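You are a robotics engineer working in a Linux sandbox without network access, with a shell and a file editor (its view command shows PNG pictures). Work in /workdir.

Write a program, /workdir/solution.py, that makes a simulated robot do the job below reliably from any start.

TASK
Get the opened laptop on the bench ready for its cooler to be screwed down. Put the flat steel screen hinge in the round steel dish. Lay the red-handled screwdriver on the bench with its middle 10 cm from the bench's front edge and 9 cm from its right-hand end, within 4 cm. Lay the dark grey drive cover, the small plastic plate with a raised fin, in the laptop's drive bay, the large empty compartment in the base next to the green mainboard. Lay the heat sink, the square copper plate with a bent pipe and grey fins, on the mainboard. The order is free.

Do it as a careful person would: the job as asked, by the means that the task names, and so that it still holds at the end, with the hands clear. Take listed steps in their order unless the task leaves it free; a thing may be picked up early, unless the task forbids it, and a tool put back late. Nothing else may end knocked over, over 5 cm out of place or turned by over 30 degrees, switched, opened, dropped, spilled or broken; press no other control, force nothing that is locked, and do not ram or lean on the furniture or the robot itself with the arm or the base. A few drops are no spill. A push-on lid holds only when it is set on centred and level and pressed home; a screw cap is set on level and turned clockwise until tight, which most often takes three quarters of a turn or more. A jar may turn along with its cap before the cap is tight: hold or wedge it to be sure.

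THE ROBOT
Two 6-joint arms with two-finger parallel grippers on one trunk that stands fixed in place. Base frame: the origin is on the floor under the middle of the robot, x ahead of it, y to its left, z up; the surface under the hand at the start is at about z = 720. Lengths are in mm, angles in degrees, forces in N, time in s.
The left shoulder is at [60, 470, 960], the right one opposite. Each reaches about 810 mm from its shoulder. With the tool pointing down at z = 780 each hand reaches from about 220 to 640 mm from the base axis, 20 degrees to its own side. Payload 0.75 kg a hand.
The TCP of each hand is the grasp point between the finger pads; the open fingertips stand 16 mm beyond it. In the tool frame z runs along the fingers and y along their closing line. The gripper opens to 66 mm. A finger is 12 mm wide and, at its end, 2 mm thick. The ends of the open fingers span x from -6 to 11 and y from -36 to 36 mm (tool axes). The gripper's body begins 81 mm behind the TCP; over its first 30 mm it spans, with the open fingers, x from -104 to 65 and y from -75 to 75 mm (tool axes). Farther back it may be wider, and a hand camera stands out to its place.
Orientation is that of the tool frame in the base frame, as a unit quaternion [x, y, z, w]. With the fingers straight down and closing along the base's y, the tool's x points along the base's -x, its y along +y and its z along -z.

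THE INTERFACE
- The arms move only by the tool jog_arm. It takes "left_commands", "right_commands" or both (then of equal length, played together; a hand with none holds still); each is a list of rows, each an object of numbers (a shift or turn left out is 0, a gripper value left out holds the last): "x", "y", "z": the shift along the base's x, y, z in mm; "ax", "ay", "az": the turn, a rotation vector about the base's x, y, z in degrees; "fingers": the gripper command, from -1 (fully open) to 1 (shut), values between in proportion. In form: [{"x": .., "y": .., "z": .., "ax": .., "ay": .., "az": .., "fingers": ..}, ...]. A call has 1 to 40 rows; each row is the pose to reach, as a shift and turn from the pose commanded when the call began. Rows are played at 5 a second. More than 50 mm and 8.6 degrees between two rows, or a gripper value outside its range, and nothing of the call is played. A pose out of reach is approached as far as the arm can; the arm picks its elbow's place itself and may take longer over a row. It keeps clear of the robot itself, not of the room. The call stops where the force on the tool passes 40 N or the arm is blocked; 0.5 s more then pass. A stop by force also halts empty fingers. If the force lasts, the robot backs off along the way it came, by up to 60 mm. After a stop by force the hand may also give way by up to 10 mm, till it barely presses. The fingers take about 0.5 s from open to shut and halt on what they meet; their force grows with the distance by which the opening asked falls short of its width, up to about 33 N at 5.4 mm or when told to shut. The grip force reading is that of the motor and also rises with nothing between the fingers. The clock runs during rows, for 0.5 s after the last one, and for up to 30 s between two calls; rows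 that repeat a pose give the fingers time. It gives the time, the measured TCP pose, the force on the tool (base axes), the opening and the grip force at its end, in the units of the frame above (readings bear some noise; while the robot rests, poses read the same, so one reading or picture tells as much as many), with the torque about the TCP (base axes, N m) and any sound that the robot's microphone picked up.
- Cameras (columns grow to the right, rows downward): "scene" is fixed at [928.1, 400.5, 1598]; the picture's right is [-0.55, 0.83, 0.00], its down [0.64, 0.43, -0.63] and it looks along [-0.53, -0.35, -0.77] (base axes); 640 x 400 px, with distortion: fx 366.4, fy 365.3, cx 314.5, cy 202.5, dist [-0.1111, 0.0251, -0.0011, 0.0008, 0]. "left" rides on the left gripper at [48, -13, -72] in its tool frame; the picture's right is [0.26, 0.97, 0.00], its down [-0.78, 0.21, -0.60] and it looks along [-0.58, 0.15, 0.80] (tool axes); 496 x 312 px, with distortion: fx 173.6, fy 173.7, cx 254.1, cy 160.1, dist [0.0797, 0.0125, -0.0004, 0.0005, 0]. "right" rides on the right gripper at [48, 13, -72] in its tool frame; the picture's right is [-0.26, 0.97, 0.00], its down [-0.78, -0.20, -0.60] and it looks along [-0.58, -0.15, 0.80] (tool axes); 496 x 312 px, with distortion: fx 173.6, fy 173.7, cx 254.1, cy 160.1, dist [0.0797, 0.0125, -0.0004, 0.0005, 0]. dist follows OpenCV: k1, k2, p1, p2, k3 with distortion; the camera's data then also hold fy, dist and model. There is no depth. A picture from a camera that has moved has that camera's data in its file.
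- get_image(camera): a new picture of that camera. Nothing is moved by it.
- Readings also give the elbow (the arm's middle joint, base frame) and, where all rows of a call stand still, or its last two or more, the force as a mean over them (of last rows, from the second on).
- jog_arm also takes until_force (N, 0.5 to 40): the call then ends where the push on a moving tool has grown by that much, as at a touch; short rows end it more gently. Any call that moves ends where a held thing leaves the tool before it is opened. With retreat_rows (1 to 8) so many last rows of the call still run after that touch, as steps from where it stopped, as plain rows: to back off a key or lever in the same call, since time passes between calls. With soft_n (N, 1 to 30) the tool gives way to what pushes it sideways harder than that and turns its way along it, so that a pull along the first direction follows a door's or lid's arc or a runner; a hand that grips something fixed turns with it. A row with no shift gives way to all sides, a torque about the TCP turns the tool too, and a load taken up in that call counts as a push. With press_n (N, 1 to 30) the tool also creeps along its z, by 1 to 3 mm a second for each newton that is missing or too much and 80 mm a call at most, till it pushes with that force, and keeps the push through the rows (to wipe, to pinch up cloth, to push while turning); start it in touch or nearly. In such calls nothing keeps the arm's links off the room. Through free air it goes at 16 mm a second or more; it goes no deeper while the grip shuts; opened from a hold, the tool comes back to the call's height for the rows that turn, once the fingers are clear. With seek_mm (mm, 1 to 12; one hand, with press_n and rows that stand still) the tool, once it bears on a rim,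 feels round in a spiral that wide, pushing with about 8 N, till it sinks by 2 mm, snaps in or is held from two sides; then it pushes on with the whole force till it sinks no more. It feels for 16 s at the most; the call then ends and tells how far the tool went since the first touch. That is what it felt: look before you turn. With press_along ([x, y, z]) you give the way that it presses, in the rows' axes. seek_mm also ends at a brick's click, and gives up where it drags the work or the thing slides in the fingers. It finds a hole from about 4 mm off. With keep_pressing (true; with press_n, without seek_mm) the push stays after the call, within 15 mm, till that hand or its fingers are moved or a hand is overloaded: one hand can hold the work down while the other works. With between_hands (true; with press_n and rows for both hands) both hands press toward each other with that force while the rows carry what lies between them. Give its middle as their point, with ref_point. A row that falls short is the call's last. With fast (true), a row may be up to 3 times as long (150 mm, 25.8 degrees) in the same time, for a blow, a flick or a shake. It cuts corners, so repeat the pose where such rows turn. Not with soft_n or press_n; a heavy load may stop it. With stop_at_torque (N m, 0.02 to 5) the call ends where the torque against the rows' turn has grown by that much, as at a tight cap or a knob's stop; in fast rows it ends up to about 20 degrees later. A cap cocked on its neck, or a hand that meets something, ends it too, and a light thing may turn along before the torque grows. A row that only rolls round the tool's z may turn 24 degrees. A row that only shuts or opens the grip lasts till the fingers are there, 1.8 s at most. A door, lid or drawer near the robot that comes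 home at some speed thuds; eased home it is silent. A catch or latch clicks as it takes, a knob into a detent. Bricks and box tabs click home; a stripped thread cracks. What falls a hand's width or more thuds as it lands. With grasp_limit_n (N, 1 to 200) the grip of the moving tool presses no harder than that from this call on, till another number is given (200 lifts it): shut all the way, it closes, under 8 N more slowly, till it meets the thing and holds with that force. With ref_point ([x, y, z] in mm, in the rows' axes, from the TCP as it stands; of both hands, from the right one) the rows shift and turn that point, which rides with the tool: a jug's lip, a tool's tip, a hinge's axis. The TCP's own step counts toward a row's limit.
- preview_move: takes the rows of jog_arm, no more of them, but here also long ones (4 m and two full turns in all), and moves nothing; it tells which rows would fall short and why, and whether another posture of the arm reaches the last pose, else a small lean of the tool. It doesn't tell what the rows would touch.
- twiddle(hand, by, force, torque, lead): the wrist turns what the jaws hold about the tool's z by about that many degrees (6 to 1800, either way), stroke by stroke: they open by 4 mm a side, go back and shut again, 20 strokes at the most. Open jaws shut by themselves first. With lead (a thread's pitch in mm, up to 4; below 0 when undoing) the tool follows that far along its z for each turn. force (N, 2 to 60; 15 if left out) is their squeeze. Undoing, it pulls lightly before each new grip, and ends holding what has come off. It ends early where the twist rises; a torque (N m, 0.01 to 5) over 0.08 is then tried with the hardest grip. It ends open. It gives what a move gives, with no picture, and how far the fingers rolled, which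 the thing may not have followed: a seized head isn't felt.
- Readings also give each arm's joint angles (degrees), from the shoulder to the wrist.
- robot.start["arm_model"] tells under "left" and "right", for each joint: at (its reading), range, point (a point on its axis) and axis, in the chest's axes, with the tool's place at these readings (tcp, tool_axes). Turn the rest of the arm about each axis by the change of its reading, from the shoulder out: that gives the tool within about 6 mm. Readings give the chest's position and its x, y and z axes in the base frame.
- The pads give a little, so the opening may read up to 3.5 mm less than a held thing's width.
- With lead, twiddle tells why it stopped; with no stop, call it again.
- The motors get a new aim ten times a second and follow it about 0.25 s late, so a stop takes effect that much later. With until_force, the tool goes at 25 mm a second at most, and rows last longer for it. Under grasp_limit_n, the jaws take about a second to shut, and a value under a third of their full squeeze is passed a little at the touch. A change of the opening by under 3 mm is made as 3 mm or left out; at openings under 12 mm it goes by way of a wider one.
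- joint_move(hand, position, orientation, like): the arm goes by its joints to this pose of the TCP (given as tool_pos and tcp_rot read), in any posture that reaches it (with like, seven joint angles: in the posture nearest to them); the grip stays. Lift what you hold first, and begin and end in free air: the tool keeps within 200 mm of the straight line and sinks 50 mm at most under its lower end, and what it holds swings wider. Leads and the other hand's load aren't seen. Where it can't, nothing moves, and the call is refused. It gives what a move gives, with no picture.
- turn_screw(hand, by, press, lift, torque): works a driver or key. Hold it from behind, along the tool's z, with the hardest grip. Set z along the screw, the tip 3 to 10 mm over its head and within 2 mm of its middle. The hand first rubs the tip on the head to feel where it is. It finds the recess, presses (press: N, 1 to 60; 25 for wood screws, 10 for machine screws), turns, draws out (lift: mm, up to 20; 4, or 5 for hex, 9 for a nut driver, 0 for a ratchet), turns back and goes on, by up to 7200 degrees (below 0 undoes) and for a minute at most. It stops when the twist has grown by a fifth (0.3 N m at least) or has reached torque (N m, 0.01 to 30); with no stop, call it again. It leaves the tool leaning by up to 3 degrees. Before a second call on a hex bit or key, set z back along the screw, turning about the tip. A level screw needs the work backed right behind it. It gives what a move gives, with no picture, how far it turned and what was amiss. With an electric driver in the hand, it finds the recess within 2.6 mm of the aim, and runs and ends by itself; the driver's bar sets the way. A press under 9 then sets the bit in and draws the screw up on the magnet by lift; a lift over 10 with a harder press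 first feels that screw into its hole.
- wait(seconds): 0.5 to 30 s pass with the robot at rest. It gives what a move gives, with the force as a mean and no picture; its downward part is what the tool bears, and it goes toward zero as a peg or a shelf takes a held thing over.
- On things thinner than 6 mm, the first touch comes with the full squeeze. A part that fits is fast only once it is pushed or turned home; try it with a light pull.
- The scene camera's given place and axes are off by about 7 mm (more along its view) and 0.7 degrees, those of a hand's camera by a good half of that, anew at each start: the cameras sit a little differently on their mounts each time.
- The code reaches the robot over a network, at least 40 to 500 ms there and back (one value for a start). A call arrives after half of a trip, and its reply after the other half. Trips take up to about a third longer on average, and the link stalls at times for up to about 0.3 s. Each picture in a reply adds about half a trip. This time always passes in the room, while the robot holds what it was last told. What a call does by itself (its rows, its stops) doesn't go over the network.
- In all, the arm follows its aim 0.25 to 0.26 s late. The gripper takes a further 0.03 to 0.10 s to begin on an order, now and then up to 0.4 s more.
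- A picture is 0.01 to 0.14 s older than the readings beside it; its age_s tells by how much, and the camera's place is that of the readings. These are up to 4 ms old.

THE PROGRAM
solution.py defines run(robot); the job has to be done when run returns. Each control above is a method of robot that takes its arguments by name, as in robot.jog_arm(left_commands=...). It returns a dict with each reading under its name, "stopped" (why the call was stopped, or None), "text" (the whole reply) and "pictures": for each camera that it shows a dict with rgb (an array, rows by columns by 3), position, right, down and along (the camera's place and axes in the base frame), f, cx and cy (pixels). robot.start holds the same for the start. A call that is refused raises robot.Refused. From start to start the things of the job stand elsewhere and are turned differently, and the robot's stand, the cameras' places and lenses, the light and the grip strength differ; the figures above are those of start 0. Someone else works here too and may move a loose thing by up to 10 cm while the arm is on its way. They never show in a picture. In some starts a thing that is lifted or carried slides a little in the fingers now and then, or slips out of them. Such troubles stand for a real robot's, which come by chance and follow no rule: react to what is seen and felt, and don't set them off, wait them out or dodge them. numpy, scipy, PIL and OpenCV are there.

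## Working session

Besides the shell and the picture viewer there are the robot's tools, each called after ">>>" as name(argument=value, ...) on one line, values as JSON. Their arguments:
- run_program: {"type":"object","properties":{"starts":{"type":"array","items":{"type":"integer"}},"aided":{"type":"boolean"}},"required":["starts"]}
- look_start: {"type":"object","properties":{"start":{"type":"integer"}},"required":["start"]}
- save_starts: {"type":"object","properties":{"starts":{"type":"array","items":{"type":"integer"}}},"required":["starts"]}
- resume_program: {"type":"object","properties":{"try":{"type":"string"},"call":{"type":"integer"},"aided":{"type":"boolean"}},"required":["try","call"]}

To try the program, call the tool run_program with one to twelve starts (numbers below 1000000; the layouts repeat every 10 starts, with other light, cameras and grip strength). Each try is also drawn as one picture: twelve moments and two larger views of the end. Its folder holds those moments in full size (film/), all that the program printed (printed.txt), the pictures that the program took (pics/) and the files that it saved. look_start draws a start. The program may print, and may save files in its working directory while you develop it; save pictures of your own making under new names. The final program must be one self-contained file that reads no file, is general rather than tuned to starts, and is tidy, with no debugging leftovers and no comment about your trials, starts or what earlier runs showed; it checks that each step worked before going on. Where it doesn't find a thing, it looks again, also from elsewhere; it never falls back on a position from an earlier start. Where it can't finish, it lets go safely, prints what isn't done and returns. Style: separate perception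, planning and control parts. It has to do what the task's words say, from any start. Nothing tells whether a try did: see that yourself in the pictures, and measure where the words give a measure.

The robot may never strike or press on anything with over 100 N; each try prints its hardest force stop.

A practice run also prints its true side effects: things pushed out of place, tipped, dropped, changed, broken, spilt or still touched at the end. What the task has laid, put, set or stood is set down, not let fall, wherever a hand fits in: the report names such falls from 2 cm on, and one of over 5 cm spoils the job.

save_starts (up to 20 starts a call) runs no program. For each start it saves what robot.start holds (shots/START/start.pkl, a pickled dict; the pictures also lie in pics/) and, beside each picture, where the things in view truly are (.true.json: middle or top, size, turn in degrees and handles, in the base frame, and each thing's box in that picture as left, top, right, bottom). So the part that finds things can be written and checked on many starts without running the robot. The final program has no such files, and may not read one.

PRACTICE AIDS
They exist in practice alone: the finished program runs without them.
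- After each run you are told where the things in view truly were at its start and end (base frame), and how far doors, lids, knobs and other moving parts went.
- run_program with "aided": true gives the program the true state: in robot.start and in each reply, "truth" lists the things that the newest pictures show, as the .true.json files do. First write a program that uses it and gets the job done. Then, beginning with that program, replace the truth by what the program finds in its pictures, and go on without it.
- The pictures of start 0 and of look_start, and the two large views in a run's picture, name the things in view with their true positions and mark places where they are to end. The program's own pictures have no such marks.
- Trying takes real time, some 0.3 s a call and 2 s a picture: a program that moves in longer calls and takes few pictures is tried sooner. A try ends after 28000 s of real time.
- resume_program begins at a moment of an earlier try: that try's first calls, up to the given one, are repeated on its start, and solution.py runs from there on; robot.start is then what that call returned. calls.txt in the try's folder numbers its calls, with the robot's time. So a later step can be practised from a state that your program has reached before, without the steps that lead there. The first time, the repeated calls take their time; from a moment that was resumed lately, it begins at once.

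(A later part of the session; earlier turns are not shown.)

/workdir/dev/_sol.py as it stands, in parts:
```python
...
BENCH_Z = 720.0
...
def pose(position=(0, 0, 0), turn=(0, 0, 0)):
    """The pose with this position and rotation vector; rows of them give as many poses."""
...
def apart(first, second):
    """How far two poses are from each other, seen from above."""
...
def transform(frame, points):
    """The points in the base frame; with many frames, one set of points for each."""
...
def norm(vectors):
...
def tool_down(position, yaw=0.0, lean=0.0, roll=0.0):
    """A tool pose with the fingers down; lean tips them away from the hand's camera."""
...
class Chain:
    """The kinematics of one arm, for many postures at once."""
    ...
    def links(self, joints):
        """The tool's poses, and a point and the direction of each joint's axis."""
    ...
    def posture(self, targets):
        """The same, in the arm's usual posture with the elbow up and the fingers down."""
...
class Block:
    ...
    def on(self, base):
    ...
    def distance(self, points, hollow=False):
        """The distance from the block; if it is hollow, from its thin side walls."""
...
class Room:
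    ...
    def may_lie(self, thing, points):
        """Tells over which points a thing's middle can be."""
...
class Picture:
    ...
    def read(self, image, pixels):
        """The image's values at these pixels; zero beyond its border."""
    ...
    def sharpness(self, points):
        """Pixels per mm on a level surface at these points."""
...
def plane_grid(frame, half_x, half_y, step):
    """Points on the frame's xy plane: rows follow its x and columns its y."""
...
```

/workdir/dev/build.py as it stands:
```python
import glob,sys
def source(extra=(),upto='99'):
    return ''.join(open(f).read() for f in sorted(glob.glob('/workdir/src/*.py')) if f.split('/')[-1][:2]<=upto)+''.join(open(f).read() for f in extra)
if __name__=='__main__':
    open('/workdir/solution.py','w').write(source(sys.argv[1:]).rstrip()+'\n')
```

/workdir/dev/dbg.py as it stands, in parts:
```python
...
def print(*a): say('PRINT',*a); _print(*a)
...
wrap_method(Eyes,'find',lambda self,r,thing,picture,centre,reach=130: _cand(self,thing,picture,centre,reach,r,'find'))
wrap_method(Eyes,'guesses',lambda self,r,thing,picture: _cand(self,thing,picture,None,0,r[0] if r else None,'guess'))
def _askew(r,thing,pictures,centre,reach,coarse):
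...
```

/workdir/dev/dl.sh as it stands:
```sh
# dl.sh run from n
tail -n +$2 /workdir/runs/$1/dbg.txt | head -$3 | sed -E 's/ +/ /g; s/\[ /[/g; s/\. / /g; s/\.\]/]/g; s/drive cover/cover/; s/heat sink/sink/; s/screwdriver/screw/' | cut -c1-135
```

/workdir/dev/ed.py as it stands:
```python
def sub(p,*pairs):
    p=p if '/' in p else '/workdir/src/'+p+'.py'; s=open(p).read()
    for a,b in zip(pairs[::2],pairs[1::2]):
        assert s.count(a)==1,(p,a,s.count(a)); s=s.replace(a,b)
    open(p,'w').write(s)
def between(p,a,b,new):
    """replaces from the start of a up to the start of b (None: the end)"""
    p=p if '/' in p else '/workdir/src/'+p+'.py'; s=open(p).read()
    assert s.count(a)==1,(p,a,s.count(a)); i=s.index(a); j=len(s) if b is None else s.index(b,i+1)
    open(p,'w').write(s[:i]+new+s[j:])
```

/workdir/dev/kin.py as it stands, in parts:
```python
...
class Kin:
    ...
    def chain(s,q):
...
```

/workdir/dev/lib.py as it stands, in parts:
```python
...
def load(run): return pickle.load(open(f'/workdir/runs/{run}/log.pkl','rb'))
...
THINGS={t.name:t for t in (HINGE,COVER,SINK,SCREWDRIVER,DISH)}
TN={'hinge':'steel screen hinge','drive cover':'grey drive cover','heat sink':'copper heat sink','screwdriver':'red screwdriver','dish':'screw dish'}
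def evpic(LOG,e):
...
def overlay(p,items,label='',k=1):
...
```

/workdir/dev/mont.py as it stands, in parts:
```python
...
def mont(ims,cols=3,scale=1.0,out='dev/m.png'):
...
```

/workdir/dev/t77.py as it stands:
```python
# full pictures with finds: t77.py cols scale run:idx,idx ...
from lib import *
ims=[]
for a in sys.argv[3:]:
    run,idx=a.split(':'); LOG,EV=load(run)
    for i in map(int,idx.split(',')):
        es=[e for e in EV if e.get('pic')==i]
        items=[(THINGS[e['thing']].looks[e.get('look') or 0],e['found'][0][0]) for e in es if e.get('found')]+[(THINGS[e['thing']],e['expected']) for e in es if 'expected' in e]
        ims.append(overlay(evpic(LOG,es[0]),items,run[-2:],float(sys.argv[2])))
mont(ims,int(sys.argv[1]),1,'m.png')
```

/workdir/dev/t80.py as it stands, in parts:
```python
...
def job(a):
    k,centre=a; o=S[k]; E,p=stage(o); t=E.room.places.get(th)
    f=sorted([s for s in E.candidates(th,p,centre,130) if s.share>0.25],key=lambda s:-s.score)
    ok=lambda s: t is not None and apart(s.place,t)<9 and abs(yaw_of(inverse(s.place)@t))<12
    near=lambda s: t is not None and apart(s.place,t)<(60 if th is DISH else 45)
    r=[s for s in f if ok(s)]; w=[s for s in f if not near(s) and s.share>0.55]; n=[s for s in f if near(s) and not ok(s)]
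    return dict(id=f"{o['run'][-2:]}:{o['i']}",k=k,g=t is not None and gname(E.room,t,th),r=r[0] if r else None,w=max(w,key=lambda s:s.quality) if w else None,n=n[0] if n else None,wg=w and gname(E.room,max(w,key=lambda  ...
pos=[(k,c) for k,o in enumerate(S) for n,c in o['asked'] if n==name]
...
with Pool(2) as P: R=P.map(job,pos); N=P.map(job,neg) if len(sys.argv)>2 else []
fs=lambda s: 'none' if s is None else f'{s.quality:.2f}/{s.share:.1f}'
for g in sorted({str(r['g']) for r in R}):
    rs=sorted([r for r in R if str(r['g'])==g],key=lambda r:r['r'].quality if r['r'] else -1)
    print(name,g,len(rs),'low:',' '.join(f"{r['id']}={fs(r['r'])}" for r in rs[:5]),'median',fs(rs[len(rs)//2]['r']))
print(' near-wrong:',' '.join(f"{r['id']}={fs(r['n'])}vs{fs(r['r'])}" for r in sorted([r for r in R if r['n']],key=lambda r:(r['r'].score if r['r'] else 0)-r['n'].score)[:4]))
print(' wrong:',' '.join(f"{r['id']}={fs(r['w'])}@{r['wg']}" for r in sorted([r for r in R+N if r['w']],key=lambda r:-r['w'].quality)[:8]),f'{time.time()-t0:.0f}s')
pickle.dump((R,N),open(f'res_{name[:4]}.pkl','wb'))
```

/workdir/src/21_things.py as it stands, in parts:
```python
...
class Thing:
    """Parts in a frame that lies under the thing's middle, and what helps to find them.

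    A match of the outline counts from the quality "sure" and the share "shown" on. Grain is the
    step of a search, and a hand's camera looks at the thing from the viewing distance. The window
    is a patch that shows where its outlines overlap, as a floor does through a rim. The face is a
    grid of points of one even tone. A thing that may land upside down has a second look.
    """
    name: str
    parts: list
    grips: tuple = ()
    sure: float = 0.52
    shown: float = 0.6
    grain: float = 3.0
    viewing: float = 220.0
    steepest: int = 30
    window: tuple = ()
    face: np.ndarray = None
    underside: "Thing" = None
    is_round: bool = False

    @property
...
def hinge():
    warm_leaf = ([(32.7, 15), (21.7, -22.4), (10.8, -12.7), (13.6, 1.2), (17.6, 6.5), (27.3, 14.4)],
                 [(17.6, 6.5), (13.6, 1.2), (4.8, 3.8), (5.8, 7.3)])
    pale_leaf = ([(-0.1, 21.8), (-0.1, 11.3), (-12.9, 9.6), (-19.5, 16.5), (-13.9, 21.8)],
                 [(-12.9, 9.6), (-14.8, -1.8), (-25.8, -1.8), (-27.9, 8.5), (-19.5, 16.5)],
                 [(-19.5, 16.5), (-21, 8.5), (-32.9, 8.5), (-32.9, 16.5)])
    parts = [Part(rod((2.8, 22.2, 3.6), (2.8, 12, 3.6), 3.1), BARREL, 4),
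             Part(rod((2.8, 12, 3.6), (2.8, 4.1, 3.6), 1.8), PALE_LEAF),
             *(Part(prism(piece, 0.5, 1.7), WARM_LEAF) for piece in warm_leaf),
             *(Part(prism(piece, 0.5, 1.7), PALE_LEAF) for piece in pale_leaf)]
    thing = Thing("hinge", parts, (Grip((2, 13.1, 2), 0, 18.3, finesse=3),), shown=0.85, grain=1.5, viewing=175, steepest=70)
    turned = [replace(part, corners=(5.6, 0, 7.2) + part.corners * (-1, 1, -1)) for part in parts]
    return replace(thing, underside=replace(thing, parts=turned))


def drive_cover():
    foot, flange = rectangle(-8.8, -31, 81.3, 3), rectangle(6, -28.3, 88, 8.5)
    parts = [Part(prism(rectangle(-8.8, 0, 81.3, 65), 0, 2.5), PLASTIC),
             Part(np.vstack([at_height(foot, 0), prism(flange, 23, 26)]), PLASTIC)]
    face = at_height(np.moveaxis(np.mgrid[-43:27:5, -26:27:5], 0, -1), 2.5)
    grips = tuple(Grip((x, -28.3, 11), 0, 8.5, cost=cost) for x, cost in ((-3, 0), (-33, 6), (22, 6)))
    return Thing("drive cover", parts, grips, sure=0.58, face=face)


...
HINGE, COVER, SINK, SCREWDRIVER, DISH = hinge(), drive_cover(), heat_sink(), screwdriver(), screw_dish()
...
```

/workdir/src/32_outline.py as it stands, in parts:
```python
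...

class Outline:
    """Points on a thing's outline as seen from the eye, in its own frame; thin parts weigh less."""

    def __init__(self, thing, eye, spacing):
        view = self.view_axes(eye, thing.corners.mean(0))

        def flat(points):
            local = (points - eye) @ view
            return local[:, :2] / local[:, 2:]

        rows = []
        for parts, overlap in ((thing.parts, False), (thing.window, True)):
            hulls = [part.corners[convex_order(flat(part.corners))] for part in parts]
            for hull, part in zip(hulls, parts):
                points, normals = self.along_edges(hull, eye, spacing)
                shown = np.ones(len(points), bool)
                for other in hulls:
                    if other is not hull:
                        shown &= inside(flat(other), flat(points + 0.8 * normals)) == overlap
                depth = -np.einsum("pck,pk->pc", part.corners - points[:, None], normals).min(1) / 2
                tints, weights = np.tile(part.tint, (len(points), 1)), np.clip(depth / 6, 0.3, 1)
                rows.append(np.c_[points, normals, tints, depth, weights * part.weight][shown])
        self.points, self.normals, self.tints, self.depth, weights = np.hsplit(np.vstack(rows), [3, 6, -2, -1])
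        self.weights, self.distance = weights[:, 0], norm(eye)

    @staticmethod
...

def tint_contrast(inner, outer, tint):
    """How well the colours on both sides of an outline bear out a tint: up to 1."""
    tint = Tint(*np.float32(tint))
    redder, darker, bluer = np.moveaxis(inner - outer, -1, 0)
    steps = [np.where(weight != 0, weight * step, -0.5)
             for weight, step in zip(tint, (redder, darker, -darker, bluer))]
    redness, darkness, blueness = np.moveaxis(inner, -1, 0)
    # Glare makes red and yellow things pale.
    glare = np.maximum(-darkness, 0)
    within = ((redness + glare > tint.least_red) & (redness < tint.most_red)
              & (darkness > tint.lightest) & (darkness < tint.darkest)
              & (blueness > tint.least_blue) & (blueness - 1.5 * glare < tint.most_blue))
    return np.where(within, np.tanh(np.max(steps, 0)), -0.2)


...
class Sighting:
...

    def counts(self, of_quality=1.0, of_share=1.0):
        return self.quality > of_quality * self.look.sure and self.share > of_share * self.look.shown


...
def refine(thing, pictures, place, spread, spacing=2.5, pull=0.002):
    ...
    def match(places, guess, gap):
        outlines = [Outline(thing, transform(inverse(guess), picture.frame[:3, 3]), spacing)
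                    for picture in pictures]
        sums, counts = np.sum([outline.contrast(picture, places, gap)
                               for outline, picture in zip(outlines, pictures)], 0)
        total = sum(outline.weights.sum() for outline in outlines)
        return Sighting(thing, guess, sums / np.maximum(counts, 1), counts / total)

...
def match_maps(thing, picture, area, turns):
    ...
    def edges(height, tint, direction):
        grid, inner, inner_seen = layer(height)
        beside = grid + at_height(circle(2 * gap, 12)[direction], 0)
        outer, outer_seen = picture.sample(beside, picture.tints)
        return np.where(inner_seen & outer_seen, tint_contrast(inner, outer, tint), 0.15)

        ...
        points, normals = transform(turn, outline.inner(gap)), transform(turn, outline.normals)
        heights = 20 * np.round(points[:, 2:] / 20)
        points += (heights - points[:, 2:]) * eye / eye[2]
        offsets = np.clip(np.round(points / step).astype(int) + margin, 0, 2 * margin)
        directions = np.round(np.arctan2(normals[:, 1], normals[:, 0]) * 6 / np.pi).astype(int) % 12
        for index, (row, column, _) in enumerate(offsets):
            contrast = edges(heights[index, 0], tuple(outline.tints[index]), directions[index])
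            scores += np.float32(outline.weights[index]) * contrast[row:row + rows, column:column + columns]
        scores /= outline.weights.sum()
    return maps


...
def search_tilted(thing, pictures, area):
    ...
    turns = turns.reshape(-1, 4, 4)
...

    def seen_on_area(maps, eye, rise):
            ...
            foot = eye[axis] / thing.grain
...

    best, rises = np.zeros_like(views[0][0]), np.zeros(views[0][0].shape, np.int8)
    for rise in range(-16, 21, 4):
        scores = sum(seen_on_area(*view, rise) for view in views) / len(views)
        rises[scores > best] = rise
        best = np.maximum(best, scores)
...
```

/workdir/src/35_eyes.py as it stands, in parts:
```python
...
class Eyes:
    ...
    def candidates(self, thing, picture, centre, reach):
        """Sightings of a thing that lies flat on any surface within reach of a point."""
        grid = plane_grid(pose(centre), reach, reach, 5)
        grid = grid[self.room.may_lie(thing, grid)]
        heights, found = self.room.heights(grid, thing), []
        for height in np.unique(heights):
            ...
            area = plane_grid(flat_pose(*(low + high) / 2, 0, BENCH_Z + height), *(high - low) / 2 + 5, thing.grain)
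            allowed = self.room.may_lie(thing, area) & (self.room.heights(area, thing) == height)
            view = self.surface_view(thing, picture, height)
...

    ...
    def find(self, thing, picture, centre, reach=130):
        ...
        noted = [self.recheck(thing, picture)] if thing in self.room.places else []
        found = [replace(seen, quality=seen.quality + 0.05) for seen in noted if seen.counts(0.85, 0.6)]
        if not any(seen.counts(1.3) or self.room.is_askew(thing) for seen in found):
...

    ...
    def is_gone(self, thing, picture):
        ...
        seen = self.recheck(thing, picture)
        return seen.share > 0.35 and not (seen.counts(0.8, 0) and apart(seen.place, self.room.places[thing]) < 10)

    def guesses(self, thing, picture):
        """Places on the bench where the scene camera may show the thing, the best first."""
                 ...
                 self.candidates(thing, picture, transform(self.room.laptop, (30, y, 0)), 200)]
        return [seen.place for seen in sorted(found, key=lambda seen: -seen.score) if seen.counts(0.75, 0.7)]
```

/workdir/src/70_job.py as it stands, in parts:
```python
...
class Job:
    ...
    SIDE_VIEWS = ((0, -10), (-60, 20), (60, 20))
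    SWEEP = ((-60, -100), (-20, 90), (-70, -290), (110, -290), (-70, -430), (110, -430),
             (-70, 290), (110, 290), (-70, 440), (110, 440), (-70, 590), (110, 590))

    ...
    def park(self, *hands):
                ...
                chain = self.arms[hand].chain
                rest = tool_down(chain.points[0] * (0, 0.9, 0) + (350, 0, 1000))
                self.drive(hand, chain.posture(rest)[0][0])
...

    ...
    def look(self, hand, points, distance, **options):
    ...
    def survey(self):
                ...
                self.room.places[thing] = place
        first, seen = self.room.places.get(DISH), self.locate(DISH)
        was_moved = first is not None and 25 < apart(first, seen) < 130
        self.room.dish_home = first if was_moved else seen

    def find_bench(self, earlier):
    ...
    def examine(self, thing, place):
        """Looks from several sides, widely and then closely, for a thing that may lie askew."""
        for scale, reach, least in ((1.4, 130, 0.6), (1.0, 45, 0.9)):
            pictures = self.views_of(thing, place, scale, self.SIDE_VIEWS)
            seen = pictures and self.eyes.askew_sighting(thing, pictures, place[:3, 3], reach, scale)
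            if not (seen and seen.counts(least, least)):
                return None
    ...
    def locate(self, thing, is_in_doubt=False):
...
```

```bash
cd /workdir/dev; ./dl.sh 023_start123 15 22 | grep -v "dish NONE"; python3 - <<'E'
from lib import *
LOG,EV=load('023_start124'); print([e['pic'] for e in EV if e['kind']=='askew'][:12])
LOG,EV=load('023_start123'); print([(e['pic'],e['thing']) for e in EV if e['kind']=='cand'][:22])
E
python3 t77.py 3 1 023_start124:45,68,70,72 023_start123:44,50
```

```text
[69] find dish [464.2 -215.3 720 ] y0 t0 q0.75 s1.00 next q0.38 s1.00 T [464 -213 741] y-158 t0 z720.0
[71] find hinge [572.8 25.9 735.5] y-81 t0 q0.53 s1.00 next q0.91 s0.82 T [415 -55 739] y0 t0 z736.0
[73] find dish [464.3 -215.8 720 ] y0 t0 q0.73 s0.94 T [464 -213 741] y-158 t0 z720.0
[73] plan hinge right w18.3 cost 297.7 lean 34 roll -24 goal [-36.8 -283.8 14.5] y-90 t0
[75] find hinge NONE next q0.50 s0.84 T [415 -55 739] y0 t0 z736.0
[77] find hinge NONE next q0.57 s0.79 T [415 -55 739] y0 t0 z736.0
[79] find hinge NONE next q0.52 s0.96 T [415 -55 739] y0 t0 z736.0
[86] askew hinge 130 [562.8 22.7 753.2] y-99 t63 q0.63 s1.00 look0 T [415 -55 739] y0 t0 z736.0
[93] askew hinge 45 [594.6 28.6 740.7] y-130 t64 q0.47 s1.00 look0 T [415 -55 739] y0 t0 z736.0
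[93] PRINT hinge: no hand can move the hinge
[100] askew hinge 130 [607.2 -57.8 734.8] y-132 t63 q0.69 s1.00 look1 T [415 -55 739] y0 t0 z736.0
[107] askew hinge 45 [605.6 -68.9 740.8] y144 t64 q0.67 s0.91 look1 T [415 -55 739] y0 t0 z736.0
[109] find dish [464.4 -217.2 720 ] y0 t0 q0.83 s0.90 T [464 -213 741] y-158 t0 z720.0
[109] PRINT hinge: no hand can move the hinge
[116] askew hinge 130 [606.7 -69.7 739.6] y-94 t70 q0.63 s0.95 look1 T [415 -55 739] y0 t0 z736.0
[123] askew hinge 45 [610.2 -60.8 731.3] y-163 t65 q0.70 s0.95 look1 T [415 -55 739] y0 t0 z736.0
[125] find dish [463.9 -217.3 720 ] y0 t0 q0.81 s0.87 T [464 -213 741] y-158 t0 z720.0
[125] PRINT hinge: no hand can move the hinge
[61, 63, 66, 68, 70, 72, 76, 78, 80, 82, 84, 86]
[(41, 'dish'), (41, 'heat sink'), (41, 'drive cover'), (41, 'screwdriver'), (44, 'dish'), (46, 'dish'), (48, 'dish'), (50, 'dish'), (52, 'dish'), (54, 'dish'), (56, 'dish'), (58, 'dish'), (60, 'dish'), (62, 'dish'), (64, 'dish'), (67, 'dish'), (69, 'dish'), (71, 'hinge'), (73, 'dish'), (75, 'hinge'), (77, 'hinge'), (79, 'hinge')]
```

View /workdir/dev/m.png

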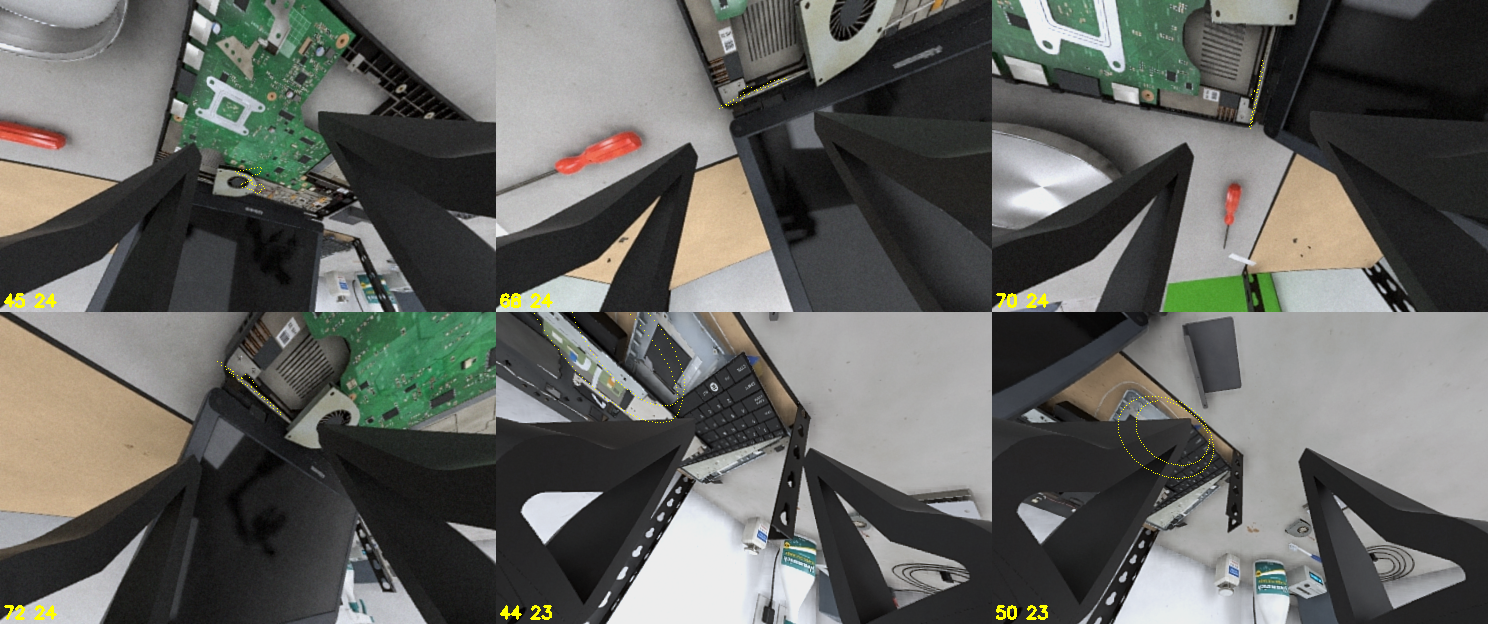

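```bash
cd /workdir/dev; python3 - <<'E'
from lib import *
ims=[]
for run in ('023_start123','022_start119'):
    LOG,EV=load(run); es=[e for e in EV if e['kind']=='cand' and not e['hand']][:4]; p=evpic(LOG,es[0])
    im=overlay(p,[(THINGS[e['thing']],e['found'][0][0]) for e in es],run[-3:],1.2); m=cv2.resize(p.clear,im.shape[1::-1]); im[m<0.5,2]=255; ims.append(im)
    print([(e['thing'],[(f[0][:2,3].round(),round(f[1],2),round(f[2],2)) for f in e['found'][:2]]) for e in es])
mont(ims,2,1,'m.png')
E
```

```text
[('dish', [(array([739., 363.]), np.float64(0.45), np.float64(0.5)), (array([347., 435.]), np.float64(0.32), np.float64(1.0))]), ('heat sink', [(array([737., 380.]), np.float64(0.52), np.float64(0.48)), (array([441., -85.]), np.float64(0.92), np.float64(0.17))]), ('drive cover', [(array([462., 414.]), np.float64(0.42), np.float64(1.0)), (array([426., -94.]), np.float64(0.61), np.float64(0.17))]), ('screwdriver', [(array([ 650., -199.]), np.float64(0.56), np.float64(1.0)), (array([ 662., -198.]), np.float64(0.49), np.float64(1.0))])]
[('dish', [(array([ 356., -138.]), np.float64(0.77), np.float64(1.0)), (array([ 389., -164.]), np.float64(0.5), np.float64(1.0))]), ('heat sink', [(array([401., 541.]), np.float64(0.84), np.float64(1.0)), (array([548., 317.]), np.float64(0.81), np.float64(0.24))]), ('drive cover', [(array([ 617., -168.]), np.float64(0.45), np.float64(1.0)), (array([547., 420.]), np.float64(0.91), np.float64(0.37))]), ('screwdriver', [(array([ 592., -137.]), np.float64(0.73), np.float64(0.77)), (array([ 520., -121.]), np.float64(0.46), np.float64(0.91))])]
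```

View /workdir/dev/m.png

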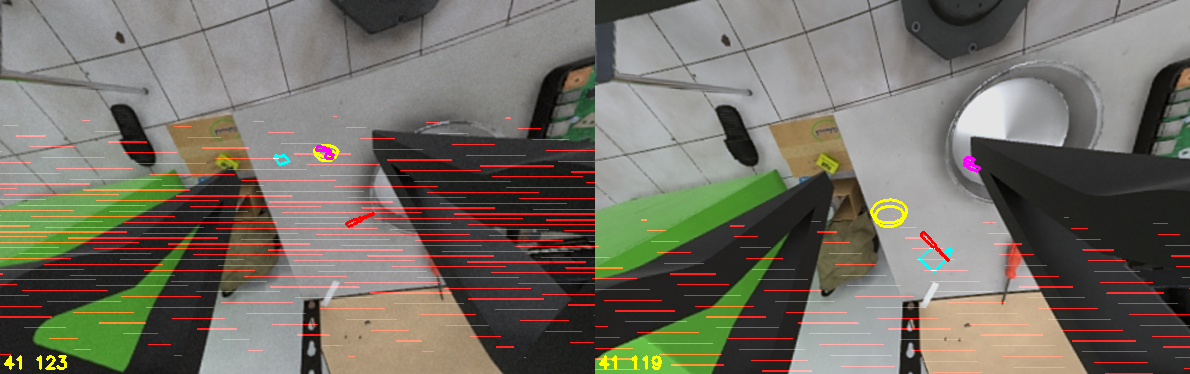

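```bash
cd /workdir/dev; cat > t96.py <<'E'
from lib import *
ims=[]
for run in sys.argv[1:]:
    LOG,EV=load(run); es=[e for e in EV if e['kind']=='cand' and not e['hand']][:4]
    i=[i for i,d in enumerate(LOG) if i and d['call'][1].get('camera')=='scene'][1]; e=dict(es[0],pic=i); p=evpic(LOG,e)
    im=overlay(p,[(THINGS[e['thing']],e['found'][0][0]) for e in es if e['found']],run[-3:],1.2); m=cv2.resize(p.clear,im.shape[1::-1]); im[m<0.5,2]=160; ims.append(im)
mont(ims,2,1,'m.png')
E
python3 t96.py 023_start123 022_start119
```

```text
(no output)
```

View /workdir/dev/m.png

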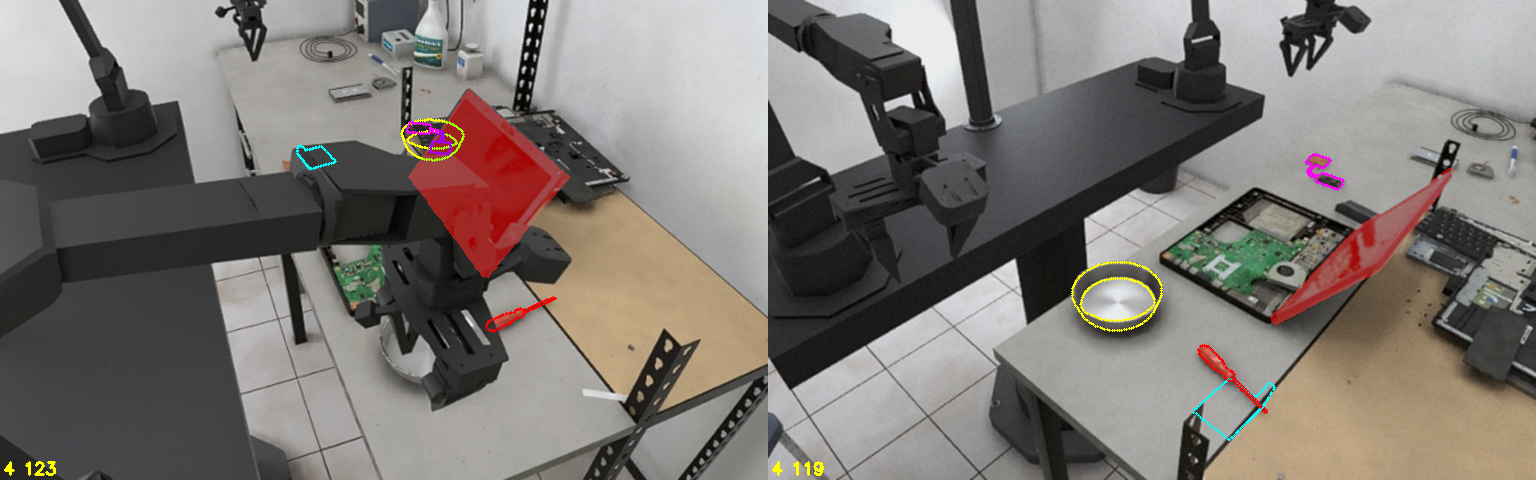

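```bash
cd /workdir/dev; ls ../shots | tr '\n' ' '; python3 - <<'E'
from lib import *
for k in range(20):
    f=f'/workdir/shots/{k}/start.pkl'
    if not os.path.exists(f): continue
    s=pickle.load(open(f,'rb')); d=s['pictures']['scene']; print(k,np.round(d['position']),np.round(d['along'],2),round(d['f']),np.round(s['left_tool_pos']),np.round(s['right_tool_pos']))
ch=Chain(s['arm_model']['right'],s['chest position']); print(ch.points,ch.limits.T)
E
```

```text
0 1 10 11 12 13 14 15 16 17 18 19 2 22 25 27 3 30 31 32 33 34 35 36 37 38 39 4 40 41 42 43 44 45 46 47 48 49 5 50 51 52 53 54 55 56 57 58 59 6 60 61 62 63 64 65 66 7 8 9 0 [ 928.  400. 1598.] [-0.53 -0.35 -0.77] 366 [ 270.  106. 1065.] [ 330. -128. 1010.]
1 [ 666. -556. 1585.] [-0.34  0.46 -0.82] 405 [ 371.  194. 1000.] [ 325. -141. 1013.]
2 [ 704. -684. 1388.] [-0.47  0.61 -0.64] 408 [ 365.  205. 1048.] [ 388. -156.  981.]
3 [ 884.  559. 1522.] [-0.45 -0.54 -0.71] 399 [ 274.   97. 1073.] [ 370. -194. 1002.]
4 [ 886.  348. 1627.] [-0.52 -0.29 -0.8 ] 450 [ 314.  164. 1053.] [ 262. -124. 1071.]
5 [ 893.  586. 1532.] [-0.45 -0.5  -0.74] 351 [ 375.  186. 1023.] [ 286.  -48. 1066.]
6 [ 800. -640. 1903.] [-0.31  0.46 -0.83] 489 [ 368.  200. 1024.] [ 347.  -73. 1011.]
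7 [ 664.  683. 1545.] [-0.25 -0.62 -0.74] 339 [ 326.  139. 1007.] [ 429. -216.  973.]
8 [ 658.  696. 1593.] [-0.25 -0.58 -0.78] 339 [ 315.  162. 1043.] [ 347.  -71. 1002.]
9 [ 744.  808. 1539.] [-0.37 -0.62 -0.69] 380 [394. 359. 979.] [ 350.  -50. 1013.]
10 [ 729. -641. 1484.] [-0.4   0.56 -0.72] 396 [ 313.  167. 1053.] [ 380. -174.  979.]
11 [ 710. -655. 1460.] [-0.4   0.57 -0.72] 424 [ 320.  151. 1015.] [ 336. -112.  997.]
12 [ 810. -916. 1643.] [-0.42  0.64 -0.65] 489 [ 324.  144. 1066.] [ 332. -123. 1012.]
13 [ 979.  -33. 1654.] [-0.55  0.02 -0.84] 456 [ 330.  130. 1042.] [ 321. -150. 1066.]
14 [ 828.  996. 1665.] [-0.33 -0.7  -0.63] 489 [329. 132. 988.] [ 270. -107. 1068.]
15 [ 784.  799. 1389.] [-0.34 -0.7  -0.63] 361 [ 362.  209. 1034.] [346. -73. 991.]
16 [ 926. -157. 1662.] [-0.49  0.18 -0.85] 436 [ 357.  218. 1035.] [ 284.  -62. 1058.]
17 [ 704. -481. 1634.] [-0.32  0.39 -0.86] 393 [ 326.  140. 1013.] [ 394. -141.  978.]
18 [ 623. -487. 1609.] [-0.34  0.46 -0.82] 444 [ 314.  163. 1070.] [ 335. -114.  978.]
19 [ 710. -438. 1624.] [-0.37  0.41 -0.83] 430 [ 429.  319. 1027.] [ 342.  -89. 1016.]
[[  60.  -470.   911.6]
 [  60.  -470.   959.7]
 [ 165.1 -328.3 1209.6]
 [ 284.2 -167.7 1213.4]
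 [ 343.7  -87.4 1215.4]
 [ 342.7  -88.4 1110.6]] [[-175. -104.    2. -175. -105. -175.]
 [ 175.   70.  178.  175.  126.  175.]]
```

```bash
cd /workdir/dev; python3 - <<'E'
from lib import *
P=[]
for f in glob.glob('/workdir/shots/*/start.pkl'):
    s=pickle.load(open(f,'rb')); P.append(s['pictures']['scene']['position'])
for f in glob.glob('/workdir/runs/02[123]*/log.pkl'):
    P.append(pickle.load(open(f,'rb'))[0][0]['pictures']['scene']['position'])
P=np.array(P); print(len(P),P.min(0),P.max(0)); print(P[np.argsort(P[:,0])][:14].round().tolist())
pickle.dump(P,open('cams.pkl','wb'))
ch=Chain(s['arm_model']['right'],s['chest position'])
for x,y,z,lean in ((350,-423,1000,0),(260,-450,1000,0),(220,-470,1000,0),(200,-470,960,0),(230,-470,950,-15),(200,-560,1000,0),(160,-620,1000,0)):
    j,m=ch.posture(tool_down((x,y,z),0,lean)); t,p,a=ch.links(j); print((x,y,z),j[0].round(),m.round(1),p[0,2:].round().tolist())
E
```

```text
77 [-221.2 -970.2 1355.9] [ 979.2  995.5 1951. ]
[[-221.0, 464.0, 1572.0], [201.0, -699.0, 1415.0], [300.0, 873.0, 1420.0], [520.0, -596.0, 1589.0], [539.0, 904.0, 1357.0], [599.0, -758.0, 1373.0], [602.0, -653.0, 1494.0], [623.0, -487.0, 1609.0], [646.0, 666.0, 1607.0], [658.0, 696.0, 1593.0], [664.0, 683.0, 1545.0], [666.0, -556.0, 1585.0], [688.0, -367.0, 1704.0], [692.0, -438.0, 1632.0]]
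(350, -423, 1000) [  9. -11. 114.   0.  77.   9.] [0.] [[61.0, -470.0, 1266.0], [254.0, -439.0, 1222.0], [350.0, -423.0, 1200.0], [350.0, -423.0, 1095.0]]
(260, -450, 1000) [  6. -29. 129.   0.  80.   6.] [0.] [[-34.0, -479.0, 1251.0], [162.0, -460.0, 1217.0], [260.0, -450.0, 1200.0], [260.0, -450.0, 1095.0]]
(220, -470, 1000) [ -0. -38. 134.   0.  84.  -0.] [0.] [[-78.0, -470.0, 1233.0], [121.0, -470.0, 1211.0], [220.0, -470.0, 1200.0], [220.0, -470.0, 1095.0]]
(200, -470, 960) [ -0. -41. 144.   0.  78.  -0.] [0.] [[-93.0, -470.0, 1225.0], [102.0, -470.0, 1181.0], [200.0, -470.0, 1160.0], [200.0, -470.0, 1055.0]]
(230, -470, 950) [ -0. -21. 135.  -0.  82.  -0.] [0.] [[6.0, -470.0, 1261.0], [190.0, -470.0, 1182.0], [282.0, -470.0, 1143.0], [255.0, -470.0, 1042.0]]
(200, -560, 1000) [-33. -37. 134.  -0.  83. -33.] [0.] [[-50.0, -399.0, 1236.0], [117.0, -506.0, 1212.0], [200.0, -560.0, 1200.0], [200.0, -560.0, 1095.0]]
(160, -620, 1000) [-56. -34. 132.  -0.  82. -56.] [0.] [[-4.0, -373.0, 1243.0], [105.0, -538.0, 1214.0], [160.0, -620.0, 1200.0], [160.0, -620.0, 1095.0]]
```

```bash
cd /workdir/dev; ls ../runs | tr '\n' ' '; ls ../runs/023_start125; grep -l "dish has been moved" ../runs/*/printed.txt; python3 - <<'E'
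from lib import *
for f in sorted(glob.glob('/workdir/runs/*/log.pkl')):
    try: L=pickle.load(open(f,'rb'))
    except Exception as e: continue
    LOG=L[0] if isinstance(L,tuple) else L
    tr=[(i,t['centre'][:2]) for i,d in enumerate(LOG) for t in d.get('truth') or [] if t['name']=='screw dish']
    ch=[tr[0]]+[b for a,b in zip(tr,tr[1:]) if norm(np.subtract(a[1],b[1]))>12] if tr else []
    if len(ch)>1: print(f.split('/')[-2],len(LOG),ch)
E
```

```text
002_start1 003_start0 004_start0 005_start0 005_start18 005_start2 005_start9 006_start0 006_start3 007_start2 008_start0 009_start4 010_start0 010_start4 011_start0 012_start0 013_start0 014_start0 015_start0 016_start0 017_start1 017_start8 018_start20 018_start22 018_start23 018_start24 018_start25 018_start26 018_start27 018_start29 021_start100 021_start102 021_start105 021_start106 021_start107 022_start110 022_start111 022_start113 022_start114 022_start118 022_start119 023_start123 023_start124 023_start125 023_start126 023_start128 023_start129 calls.txt
dbg.txt
film
film.png
log.pkl
pics
printed.txt
solution.pyTraceback (most recent call last):
  File "<stdin>", line 6, in <module>
AttributeError: 'tuple' object has no attribute 'get'
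```

```bash
cd /workdir/dev; python3 - <<'E'
from lib import *
for f in sorted(glob.glob('/workdir/runs/0[12]*/log.pkl')):
    try:
        LOG=pickle.load(open(f,'rb'))[0]
        tr=[(i,t['centre'][:2]) for i,d in enumerate(LOG) for t in d.get('truth') or [] if t['name']=='screw dish']
    except Exception as e: continue
    ch=[tr[0]]+[b for a,b in zip(tr,tr[1:]) if norm(np.subtract(a[1],b[1]))>12] if tr else []
    if len(ch)>1: print(f.split('/')[-2],len(LOG),ch)
E
```

```text
010_start0 138 [(0, [385.0, -327.0]), (53, [410.0, -298.0])]
011_start0 21 [(0, [385.0, -327.0]), (1, [410.0, -297.0])]
012_start0 102 [(0, [385.0, -327.0]), (1, [410.0, -297.0]), (20, [417.0, -268.0]), (21, [430.0, -207.0])]
014_start0 19 [(0, [385.0, -327.0]), (1, [430.0, -207.0]), (13, [395.0, -291.0])]
015_start0 5 [(0, [385.0, -327.0]), (1, [410.0, -297.0])]
016_start0 17 [(0, [385.0, -327.0]), (1, [410.0, -297.0])]
017_start1 174 [(0, [383.0, -329.0]), (52, [371.0, -315.0])]
018_start20 200 [(0, [385.0, -327.0]), (59, [396.0, -299.0])]
021_start100 257 [(0, [385.0, -327.0]), (54, [393.0, -296.0])]
021_start107 277 [(0, [451.0, -325.0]), (54, [466.0, -309.0]), (68, [484.0, -297.0])]
022_start110 341 [(0, [385.0, -327.0]), (55, [393.0, -254.0]), (114, [397.0, -293.0])]
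022_start111 257 [(0, [383.0, -329.0]), (54, [411.0, -265.0]), (114, [410.0, -280.0]), (115, [409.0, -292.0])]
022_start114 409 [(0, [381.0, -199.0]), (57, [351.0, -243.0]), (99, [386.0, -207.0])]
```

```bash
cd /workdir; tail -2 runs/014_start0/calls.txt | cut -c1-150; printf 'def run(robot):\n    pass\n' > solution.py
```

```text
102 196.3 s get_image
103 203.2 s jog_arm
```

>>> resume_program(try="014_start0", call=103, aided=true)

```text
start 0: the program ran to its end; ended at 203 s after 0 calls; force stops 0; side effects: none; picture: runs/024_start0/film.png
truly, at the start (base frame, mm): steel screen hinge middle [365.0, -55.0, 739.0], turned -90.0 degrees; screw dish middle [385.0, -327.0, 741.0], turned 144.0 degrees; red screwdriver middle [584.0, -197.0, 729.0], turned -157.0 degrees; repair bench top [638.0, 383.0, 720.0], turned -90.0 degrees; grey drive cover middle [571.0, 440.0, 733.0], turned -121.0 degrees; laptop drive bay top [433.0, 168.0, 723.0], turned -90.0 degrees; copper heat sink middle [409.0, 367.0, 725.0], turned -66.0 degrees; green mainboard middle [424.0, 18.0, 734.0], turned -90.0 degrees; silver fan rotor middle [532.0, 13.0, 743.0], turned to 0.0 degrees (shut 0.0, open 360.0); silver blower fan middle [538.0, 13.0, 742.0], turned -76.0 degrees; opened laptop middle [451.0, 70.0, 731.0], turned -90.0 degrees; laptop screen lid middle [641.0, 69.0, 835.0], turned to 124.0 degrees (shut 0.0, open 124.0)
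truly, at the end (base frame, mm): steel screen hinge middle [365.0, -55.0, 739.0], turned -90.0 degrees; screw dish middle [395.0, -291.0, 741.0], turned 146.0 degrees; red screwdriver middle [584.0, -197.0, 729.0], turned -157.0 degrees; repair bench top [638.0, 383.0, 720.0], turned -90.0 degrees; grey drive cover middle [571.0, 440.0, 733.0], turned -121.0 degrees; laptop drive bay top [433.0, 168.0, 723.0], turned -90.0 degrees; copper heat sink middle [409.0, 367.0, 725.0], turned -66.0 degrees; green mainboard middle [424.0, 18.0, 734.0], turned -90.0 degrees; white ribbon cable middle [632.0, -381.0, 721.0], its own corners [[598.0, -367.0, 720.0], [659.0, -405.0, 720.0], [666.0, -395.0, 720.0], [605.0, -357.0, 720.0]], 100% lying open
truly, parts that move: silver fan rotor turns from 0 (shut) to 360 (open) degrees: 0 at the start, 0 to 0 on the way, 0 at the end; laptop screen lid turns from 0 (shut) to 124 (open) degrees: 124 at the start, 124 to 124 on the way, 124 at the end
```

```bash
cd /workdir; tail -1 runs/012_start0/calls.txt | cut -c1-150; tail -1 runs/013_start0/calls.txt
```

```text
164 318.7 s jog_arm
30 66.7 s get_image
```

>>> resume_program(try="014_start0", call=88, aided=true)

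```text
start 0: the program ran to its end; ended at 174 s after 0 calls; force stops 0; side effects: screw dish was pushed out of place; picture: runs/025_start0/film.png
truly, at the start (base frame, mm): steel screen hinge middle [365.0, -55.0, 739.0], turned -90.0 degrees; screw dish middle [385.0, -327.0, 741.0], turned 144.0 degrees; red screwdriver middle [584.0, -197.0, 729.0], turned -157.0 degrees; repair bench top [638.0, 383.0, 720.0], turned -90.0 degrees; grey drive cover middle [571.0, 440.0, 733.0], turned -121.0 degrees; laptop drive bay top [433.0, 168.0, 723.0], turned -90.0 degrees; copper heat sink middle [409.0, 367.0, 725.0], turned -66.0 degrees; green mainboard middle [424.0, 18.0, 734.0], turned -90.0 degrees; silver fan rotor middle [532.0, 13.0, 743.0], turned to 0.0 degrees (shut 0.0, open 360.0); silver blower fan middle [538.0, 13.0, 742.0], turned -76.0 degrees; opened laptop middle [451.0, 70.0, 731.0], turned -90.0 degrees; laptop screen lid middle [641.0, 69.0, 835.0], turned to 124.0 degrees (shut 0.0, open 124.0)
truly, at the end (base frame, mm): steel screen hinge middle [365.0, -55.0, 739.0], turned -90.0 degrees; screw dish middle [430.0, -207.0, 741.0], turned 137.0 degrees; red screwdriver middle [584.0, -197.0, 729.0], turned -157.0 degrees; repair bench top [638.0, 383.0, 720.0], turned -90.0 degrees; grey drive cover middle [571.0, 440.0, 733.0], turned -121.0 degrees; laptop drive bay top [433.0, 168.0, 723.0], turned -90.0 degrees; copper heat sink middle [409.0, 367.0, 725.0], turned -66.0 degrees; green mainboard middle [424.0, 18.0, 734.0], turned -90.0 degrees; white ribbon cable middle [632.0, -381.0, 721.0], its own corners [[598.0, -367.0, 720.0], [659.0, -405.0, 720.0], [666.0, -395.0, 720.0], [605.0, -357.0,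 720.0]], 100% lying open; silver blower fan middle [538.0, 13.0, 742.0], turned -76.0 degrees; silver fan rotor middle [532.0, 13.0, 743.0], turned to 0.0 degrees (shut 0.0, open 360.0); laptop screen lid middle [641.0, 69.0, 835.0], turned to 124.0 degrees (shut 0.0, open 124.0); opened laptop middle [451.0, 70.0, 731.0], turned -90.0 degrees
truly, parts that move: silver fan rotor turns from 0 (shut) to 360 (open) degrees: 0 at the start, 0 to 0 on the way, 0 at the end; laptop screen lid turns from 0 (shut) to 124 (open) degrees: 124 at the start, 124 to 124 on the way, 124 at the end
```

```bash
cd /workdir/dev; cat > e1.py <<'E'
from ed import *
sub('32_outline','''        self.weights, self.distance = weights[:, 0], norm(eye)
''','''        self.thing, self.spacing, self.weights, self.distance = thing, spacing, weights[:, 0], norm(eye)

    @property
    def full_weight(self):
        """What the whole outline should weigh; seen edge-on, a thing shows only a share of it."""
        return max(self.weights.sum(), 0.8 * weight_from_above(self.thing) / self.spacing)
''','''def tint_contrast(''','''@cache
def weight_from_above(thing):
    return Outline(thing, np.array([0, 0, 400.0]), 1.0).weights.sum()


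def tint_contrast(''','total = sum(outline.weights.sum() for outline in outlines)','total = sum(outline.full_weight for outline in outlines)',
'''        scores /= outline.weights.sum()
''','''        scores += UNSEEN * (outline.full_weight - outline.weights.sum())
        scores /= outline.full_weight
''','tint_contrast(inner, outer, tint), 0.15)','tint_contrast(inner, outer, tint), UNSEEN)','''class Outline:
''','''UNSEEN = 0.15  # the contrast that a search takes for granted where an outline is not in view


class Outline:
''','''    def counts(self, of_quality=1.0, of_share=1.0):
        return self.quality > of_quality * self.look.sure and self.share > of_share * self.look.shown
''','''    def counts(self, strictness=1.0):
        return self.score > strictness * self.look.sure and self.share > min(strictness, 1) ** 4 * 0.6
''','''    for rise in range(-16, 21, 4):
        scores = sum(seen_on_area(*view, rise) for view in views) / len(views)
''','''    lowest = area[0, 0, 2] + transform(turns, thing.corners)[..., 2].min(1)
    for rise in range(-16, 21, 4):
        scores = sum(seen_on_area(*view, rise) for view in views) / len(views)
        scores[lowest + rise < BENCH_Z - 8] = 0
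''')
sub('21_things','''    shown: float = 0.6
''','','''A match of the outline counts from the quality "sure" and the share "shown" on. Grain is the
    step of a search, and a hand's camera looks at the thing from the viewing distance. The window''','''A match of the outline counts from the score "sure" on. Grain is the step of a search, which
    tries tilts up to the steepest; a hand's camera looks from the viewing distance. The window''','shown=0.85, grain=1.5','sure=0.58, grain=1.5','grips, sure=0.58, face=face','grips, face=face')
sub('35_eyes','''        grid = grid[self.room.may_lie(thing, grid)]
''','''        grid = grid[is_possible(grid)]
''','''        grid = plane_grid(pose(centre), reach, reach, 5)
''','''        def is_possible(points):
            return self.room.may_lie(thing, points) & (picture.sharpness(points) * thing.grain > 0.75)

        grid = plane_grid(pose(centre), reach, reach, 5)
''','allowed = self.room.may_lie(thing, area) &','allowed = is_possible(area) &','if seen.counts(0.85, 0.6)]','if seen.counts(0.85)]',
'not (seen.counts(0.8, 0) and','not (seen.quality > 0.8 * thing.sure and','def guesses(self, thing, picture):','def guesses(self, thing, picture, strictness=0.88):','if seen.counts(0.75, 0.7)]','if seen.counts(strictness)]')
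sub('70_job','seen.counts(least, least)','seen.counts(strictness)','for scale, reach, least in ((1.4, 130, 0.6), (1.0, 45, 0.9))','for scale, reach, strictness in ((1.4, 130, 0.75), (1.0, 45, 0.88))',
'tool_down(chain.points[0] * (0, 0.9, 0) + (350, 0, 1000))','tool_down((240, chain.points[0, 1], 1000))','SWEEP = ((-60, -100),','SWEEP = ((-75, -110),',
'''        first, seen = self.room.places.get(DISH), self.locate(DISH)
        was_moved = first is not None and 25 < apart(first, seen) < 130
        self.room.dish_home = first if was_moved else seen
''','''        seen = self.room.dish_home = self.locate(DISH)
        for first in self.eyes.guesses(DISH, scene, 1.1)[:1]:
            if 25 < apart(first, seen) < 130:
                self.room.dish_home = first
''')
E
python3 e1.py; sed -i "s/lambda self,r,thing,picture: _cand(self,thing,picture,None/lambda self,r,thing,picture,*a: _cand(self,thing,picture,None/" dbg.py
python3 - <<'E'
s=open('t80.py').read()
s=s.replace("s.share>0.55]","s.share>0.3]").replace("key=lambda s:s.quality","key=lambda s:s.score").replace("r['r'].quality if","r['r'].score if").replace("-r['w'].quality","-r['w'].score").replace("f'{s.quality:.2f}/{s.share:.1f}'","f'{s.score:.2f}/{s.share:.1f}'")
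s+="\nif th is HINGE: print(' '.join(f\"{r['r'].score:.2f}\" if r['r'] else '-' for r in R if r['g']=='dish'))\n"
open('t80.py','w').write(s)
E
for t in hinge 'drive cover' 'heat sink' screwdriver dish; do python3 t80.py "$t" neg | grep -v near-w; done
```

```text
hinge board 16 low: t1:73=0.58/1.0 29:67=0.73/1.0 29:55=0.76/1.0 29:69=0.77/1.0 23:53=0.78/1.0 median 0.84/1.0
hinge dish 28 low: 26:78=0.20/1.0 t1:100=0.23/1.0 t1:94=0.24/1.0 26:84=0.28/1.0 t1:96=0.30/1.0 median 0.48/1.0
 wrong: 29:16=0.61/0.6@board 26:24=0.60/1.0@board 20:30=0.59/1.0@board t8:16=0.57/0.9@board 24:76=0.55/1.0@board 29:166=0.55/0.8@board 23:26=0.54/1.0@bay 23:75=0.54/1.0@board 110s
0.24 0.30 0.67 0.23 0.60 0.59 0.78 0.57 0.32 0.48 0.72 0.45 0.31 0.48 0.66 0.46 0.44 0.48 0.70 0.48 0.20 0.52 0.75 0.28 0.32 0.46 0.73 0.41
drive cover bay 6 low: 20:198=0.74/1.0 23:164=0.78/1.0 24:158=0.80/1.0 t8:151=0.80/1.0 29:176=0.82/1.0 median 0.80/1.0
drive cover bench 16 low: 23:143=0.76/0.9 20:176=0.76/1.0 24:138=0.77/0.9 t8:132=0.77/0.9 23:145=0.77/0.9 median 0.81/1.0
 wrong: 26:99=0.46/0.5@bench t8:88=0.45/0.7@bench 23:143=0.44/0.6@board 20:49=0.41/0.5@bench 26:76=0.37/0.3@bench 23:26=0.35/0.7@board 23:8=0.34/0.4@bay 23:44=0.34/0.3@dish 20s
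heat sink bench 16 low: 29:128=0.50/0.6 20:139=0.50/0.6 20:152=0.51/0.6 23:118=0.58/0.7 t1:130=0.61/0.7 median 0.68/0.9
heat sink board 7 low: 20:174=0.59/1.0 26:138=0.60/1.0 23:141=0.62/1.0 t8:128=0.64/0.8 t1:149=0.69/1.0 median 0.64/0.8
 wrong: 24:134=0.50/0.8@board 29:166=0.50/0.3@bay t8:107=0.50/0.3@bench t1:149=0.48/0.5@board 20:12=0.48/0.5@board 23:115=0.47/0.3@bench 23:141=0.47/0.4@board 20:136=0.47/0.5@bench 36s
screwdriver bench 21 low: t1:106=0.60/0.8 t1:125=0.64/1.0 23:88=0.69/1.0 t8:81=0.69/0.8 26:90=0.70/0.9 median 0.73/0.9
 wrong: 29:34=0.50/1.0@bench t8:79=0.49/0.6@bench 24:86=0.46/0.6@bench 20:89=0.45/0.9@bench 23:88=0.43/0.7@bench 20:133=0.42/0.8@bench 23:111=0.42/0.8@bench 20:113=0.41/0.8@bench 24s
dish bench 30 low: 20:121=0.51/0.4 t1:42=0.57/0.8 t1:83=0.58/0.5 t8:56=0.59/0.5 23:63=0.60/0.5 median 0.70/0.9
 wrong: 26:142=0.35/0.4@bench t1:94=0.33/0.7@bench 20:49=0.33/0.7@bench t8:42=0.33/0.8@bench 26:42=0.33/0.6@bench 26:65=0.31/0.3@bench 26:109=0.30/0.9@bench t1:123=0.29/0.7@bench 14s
```

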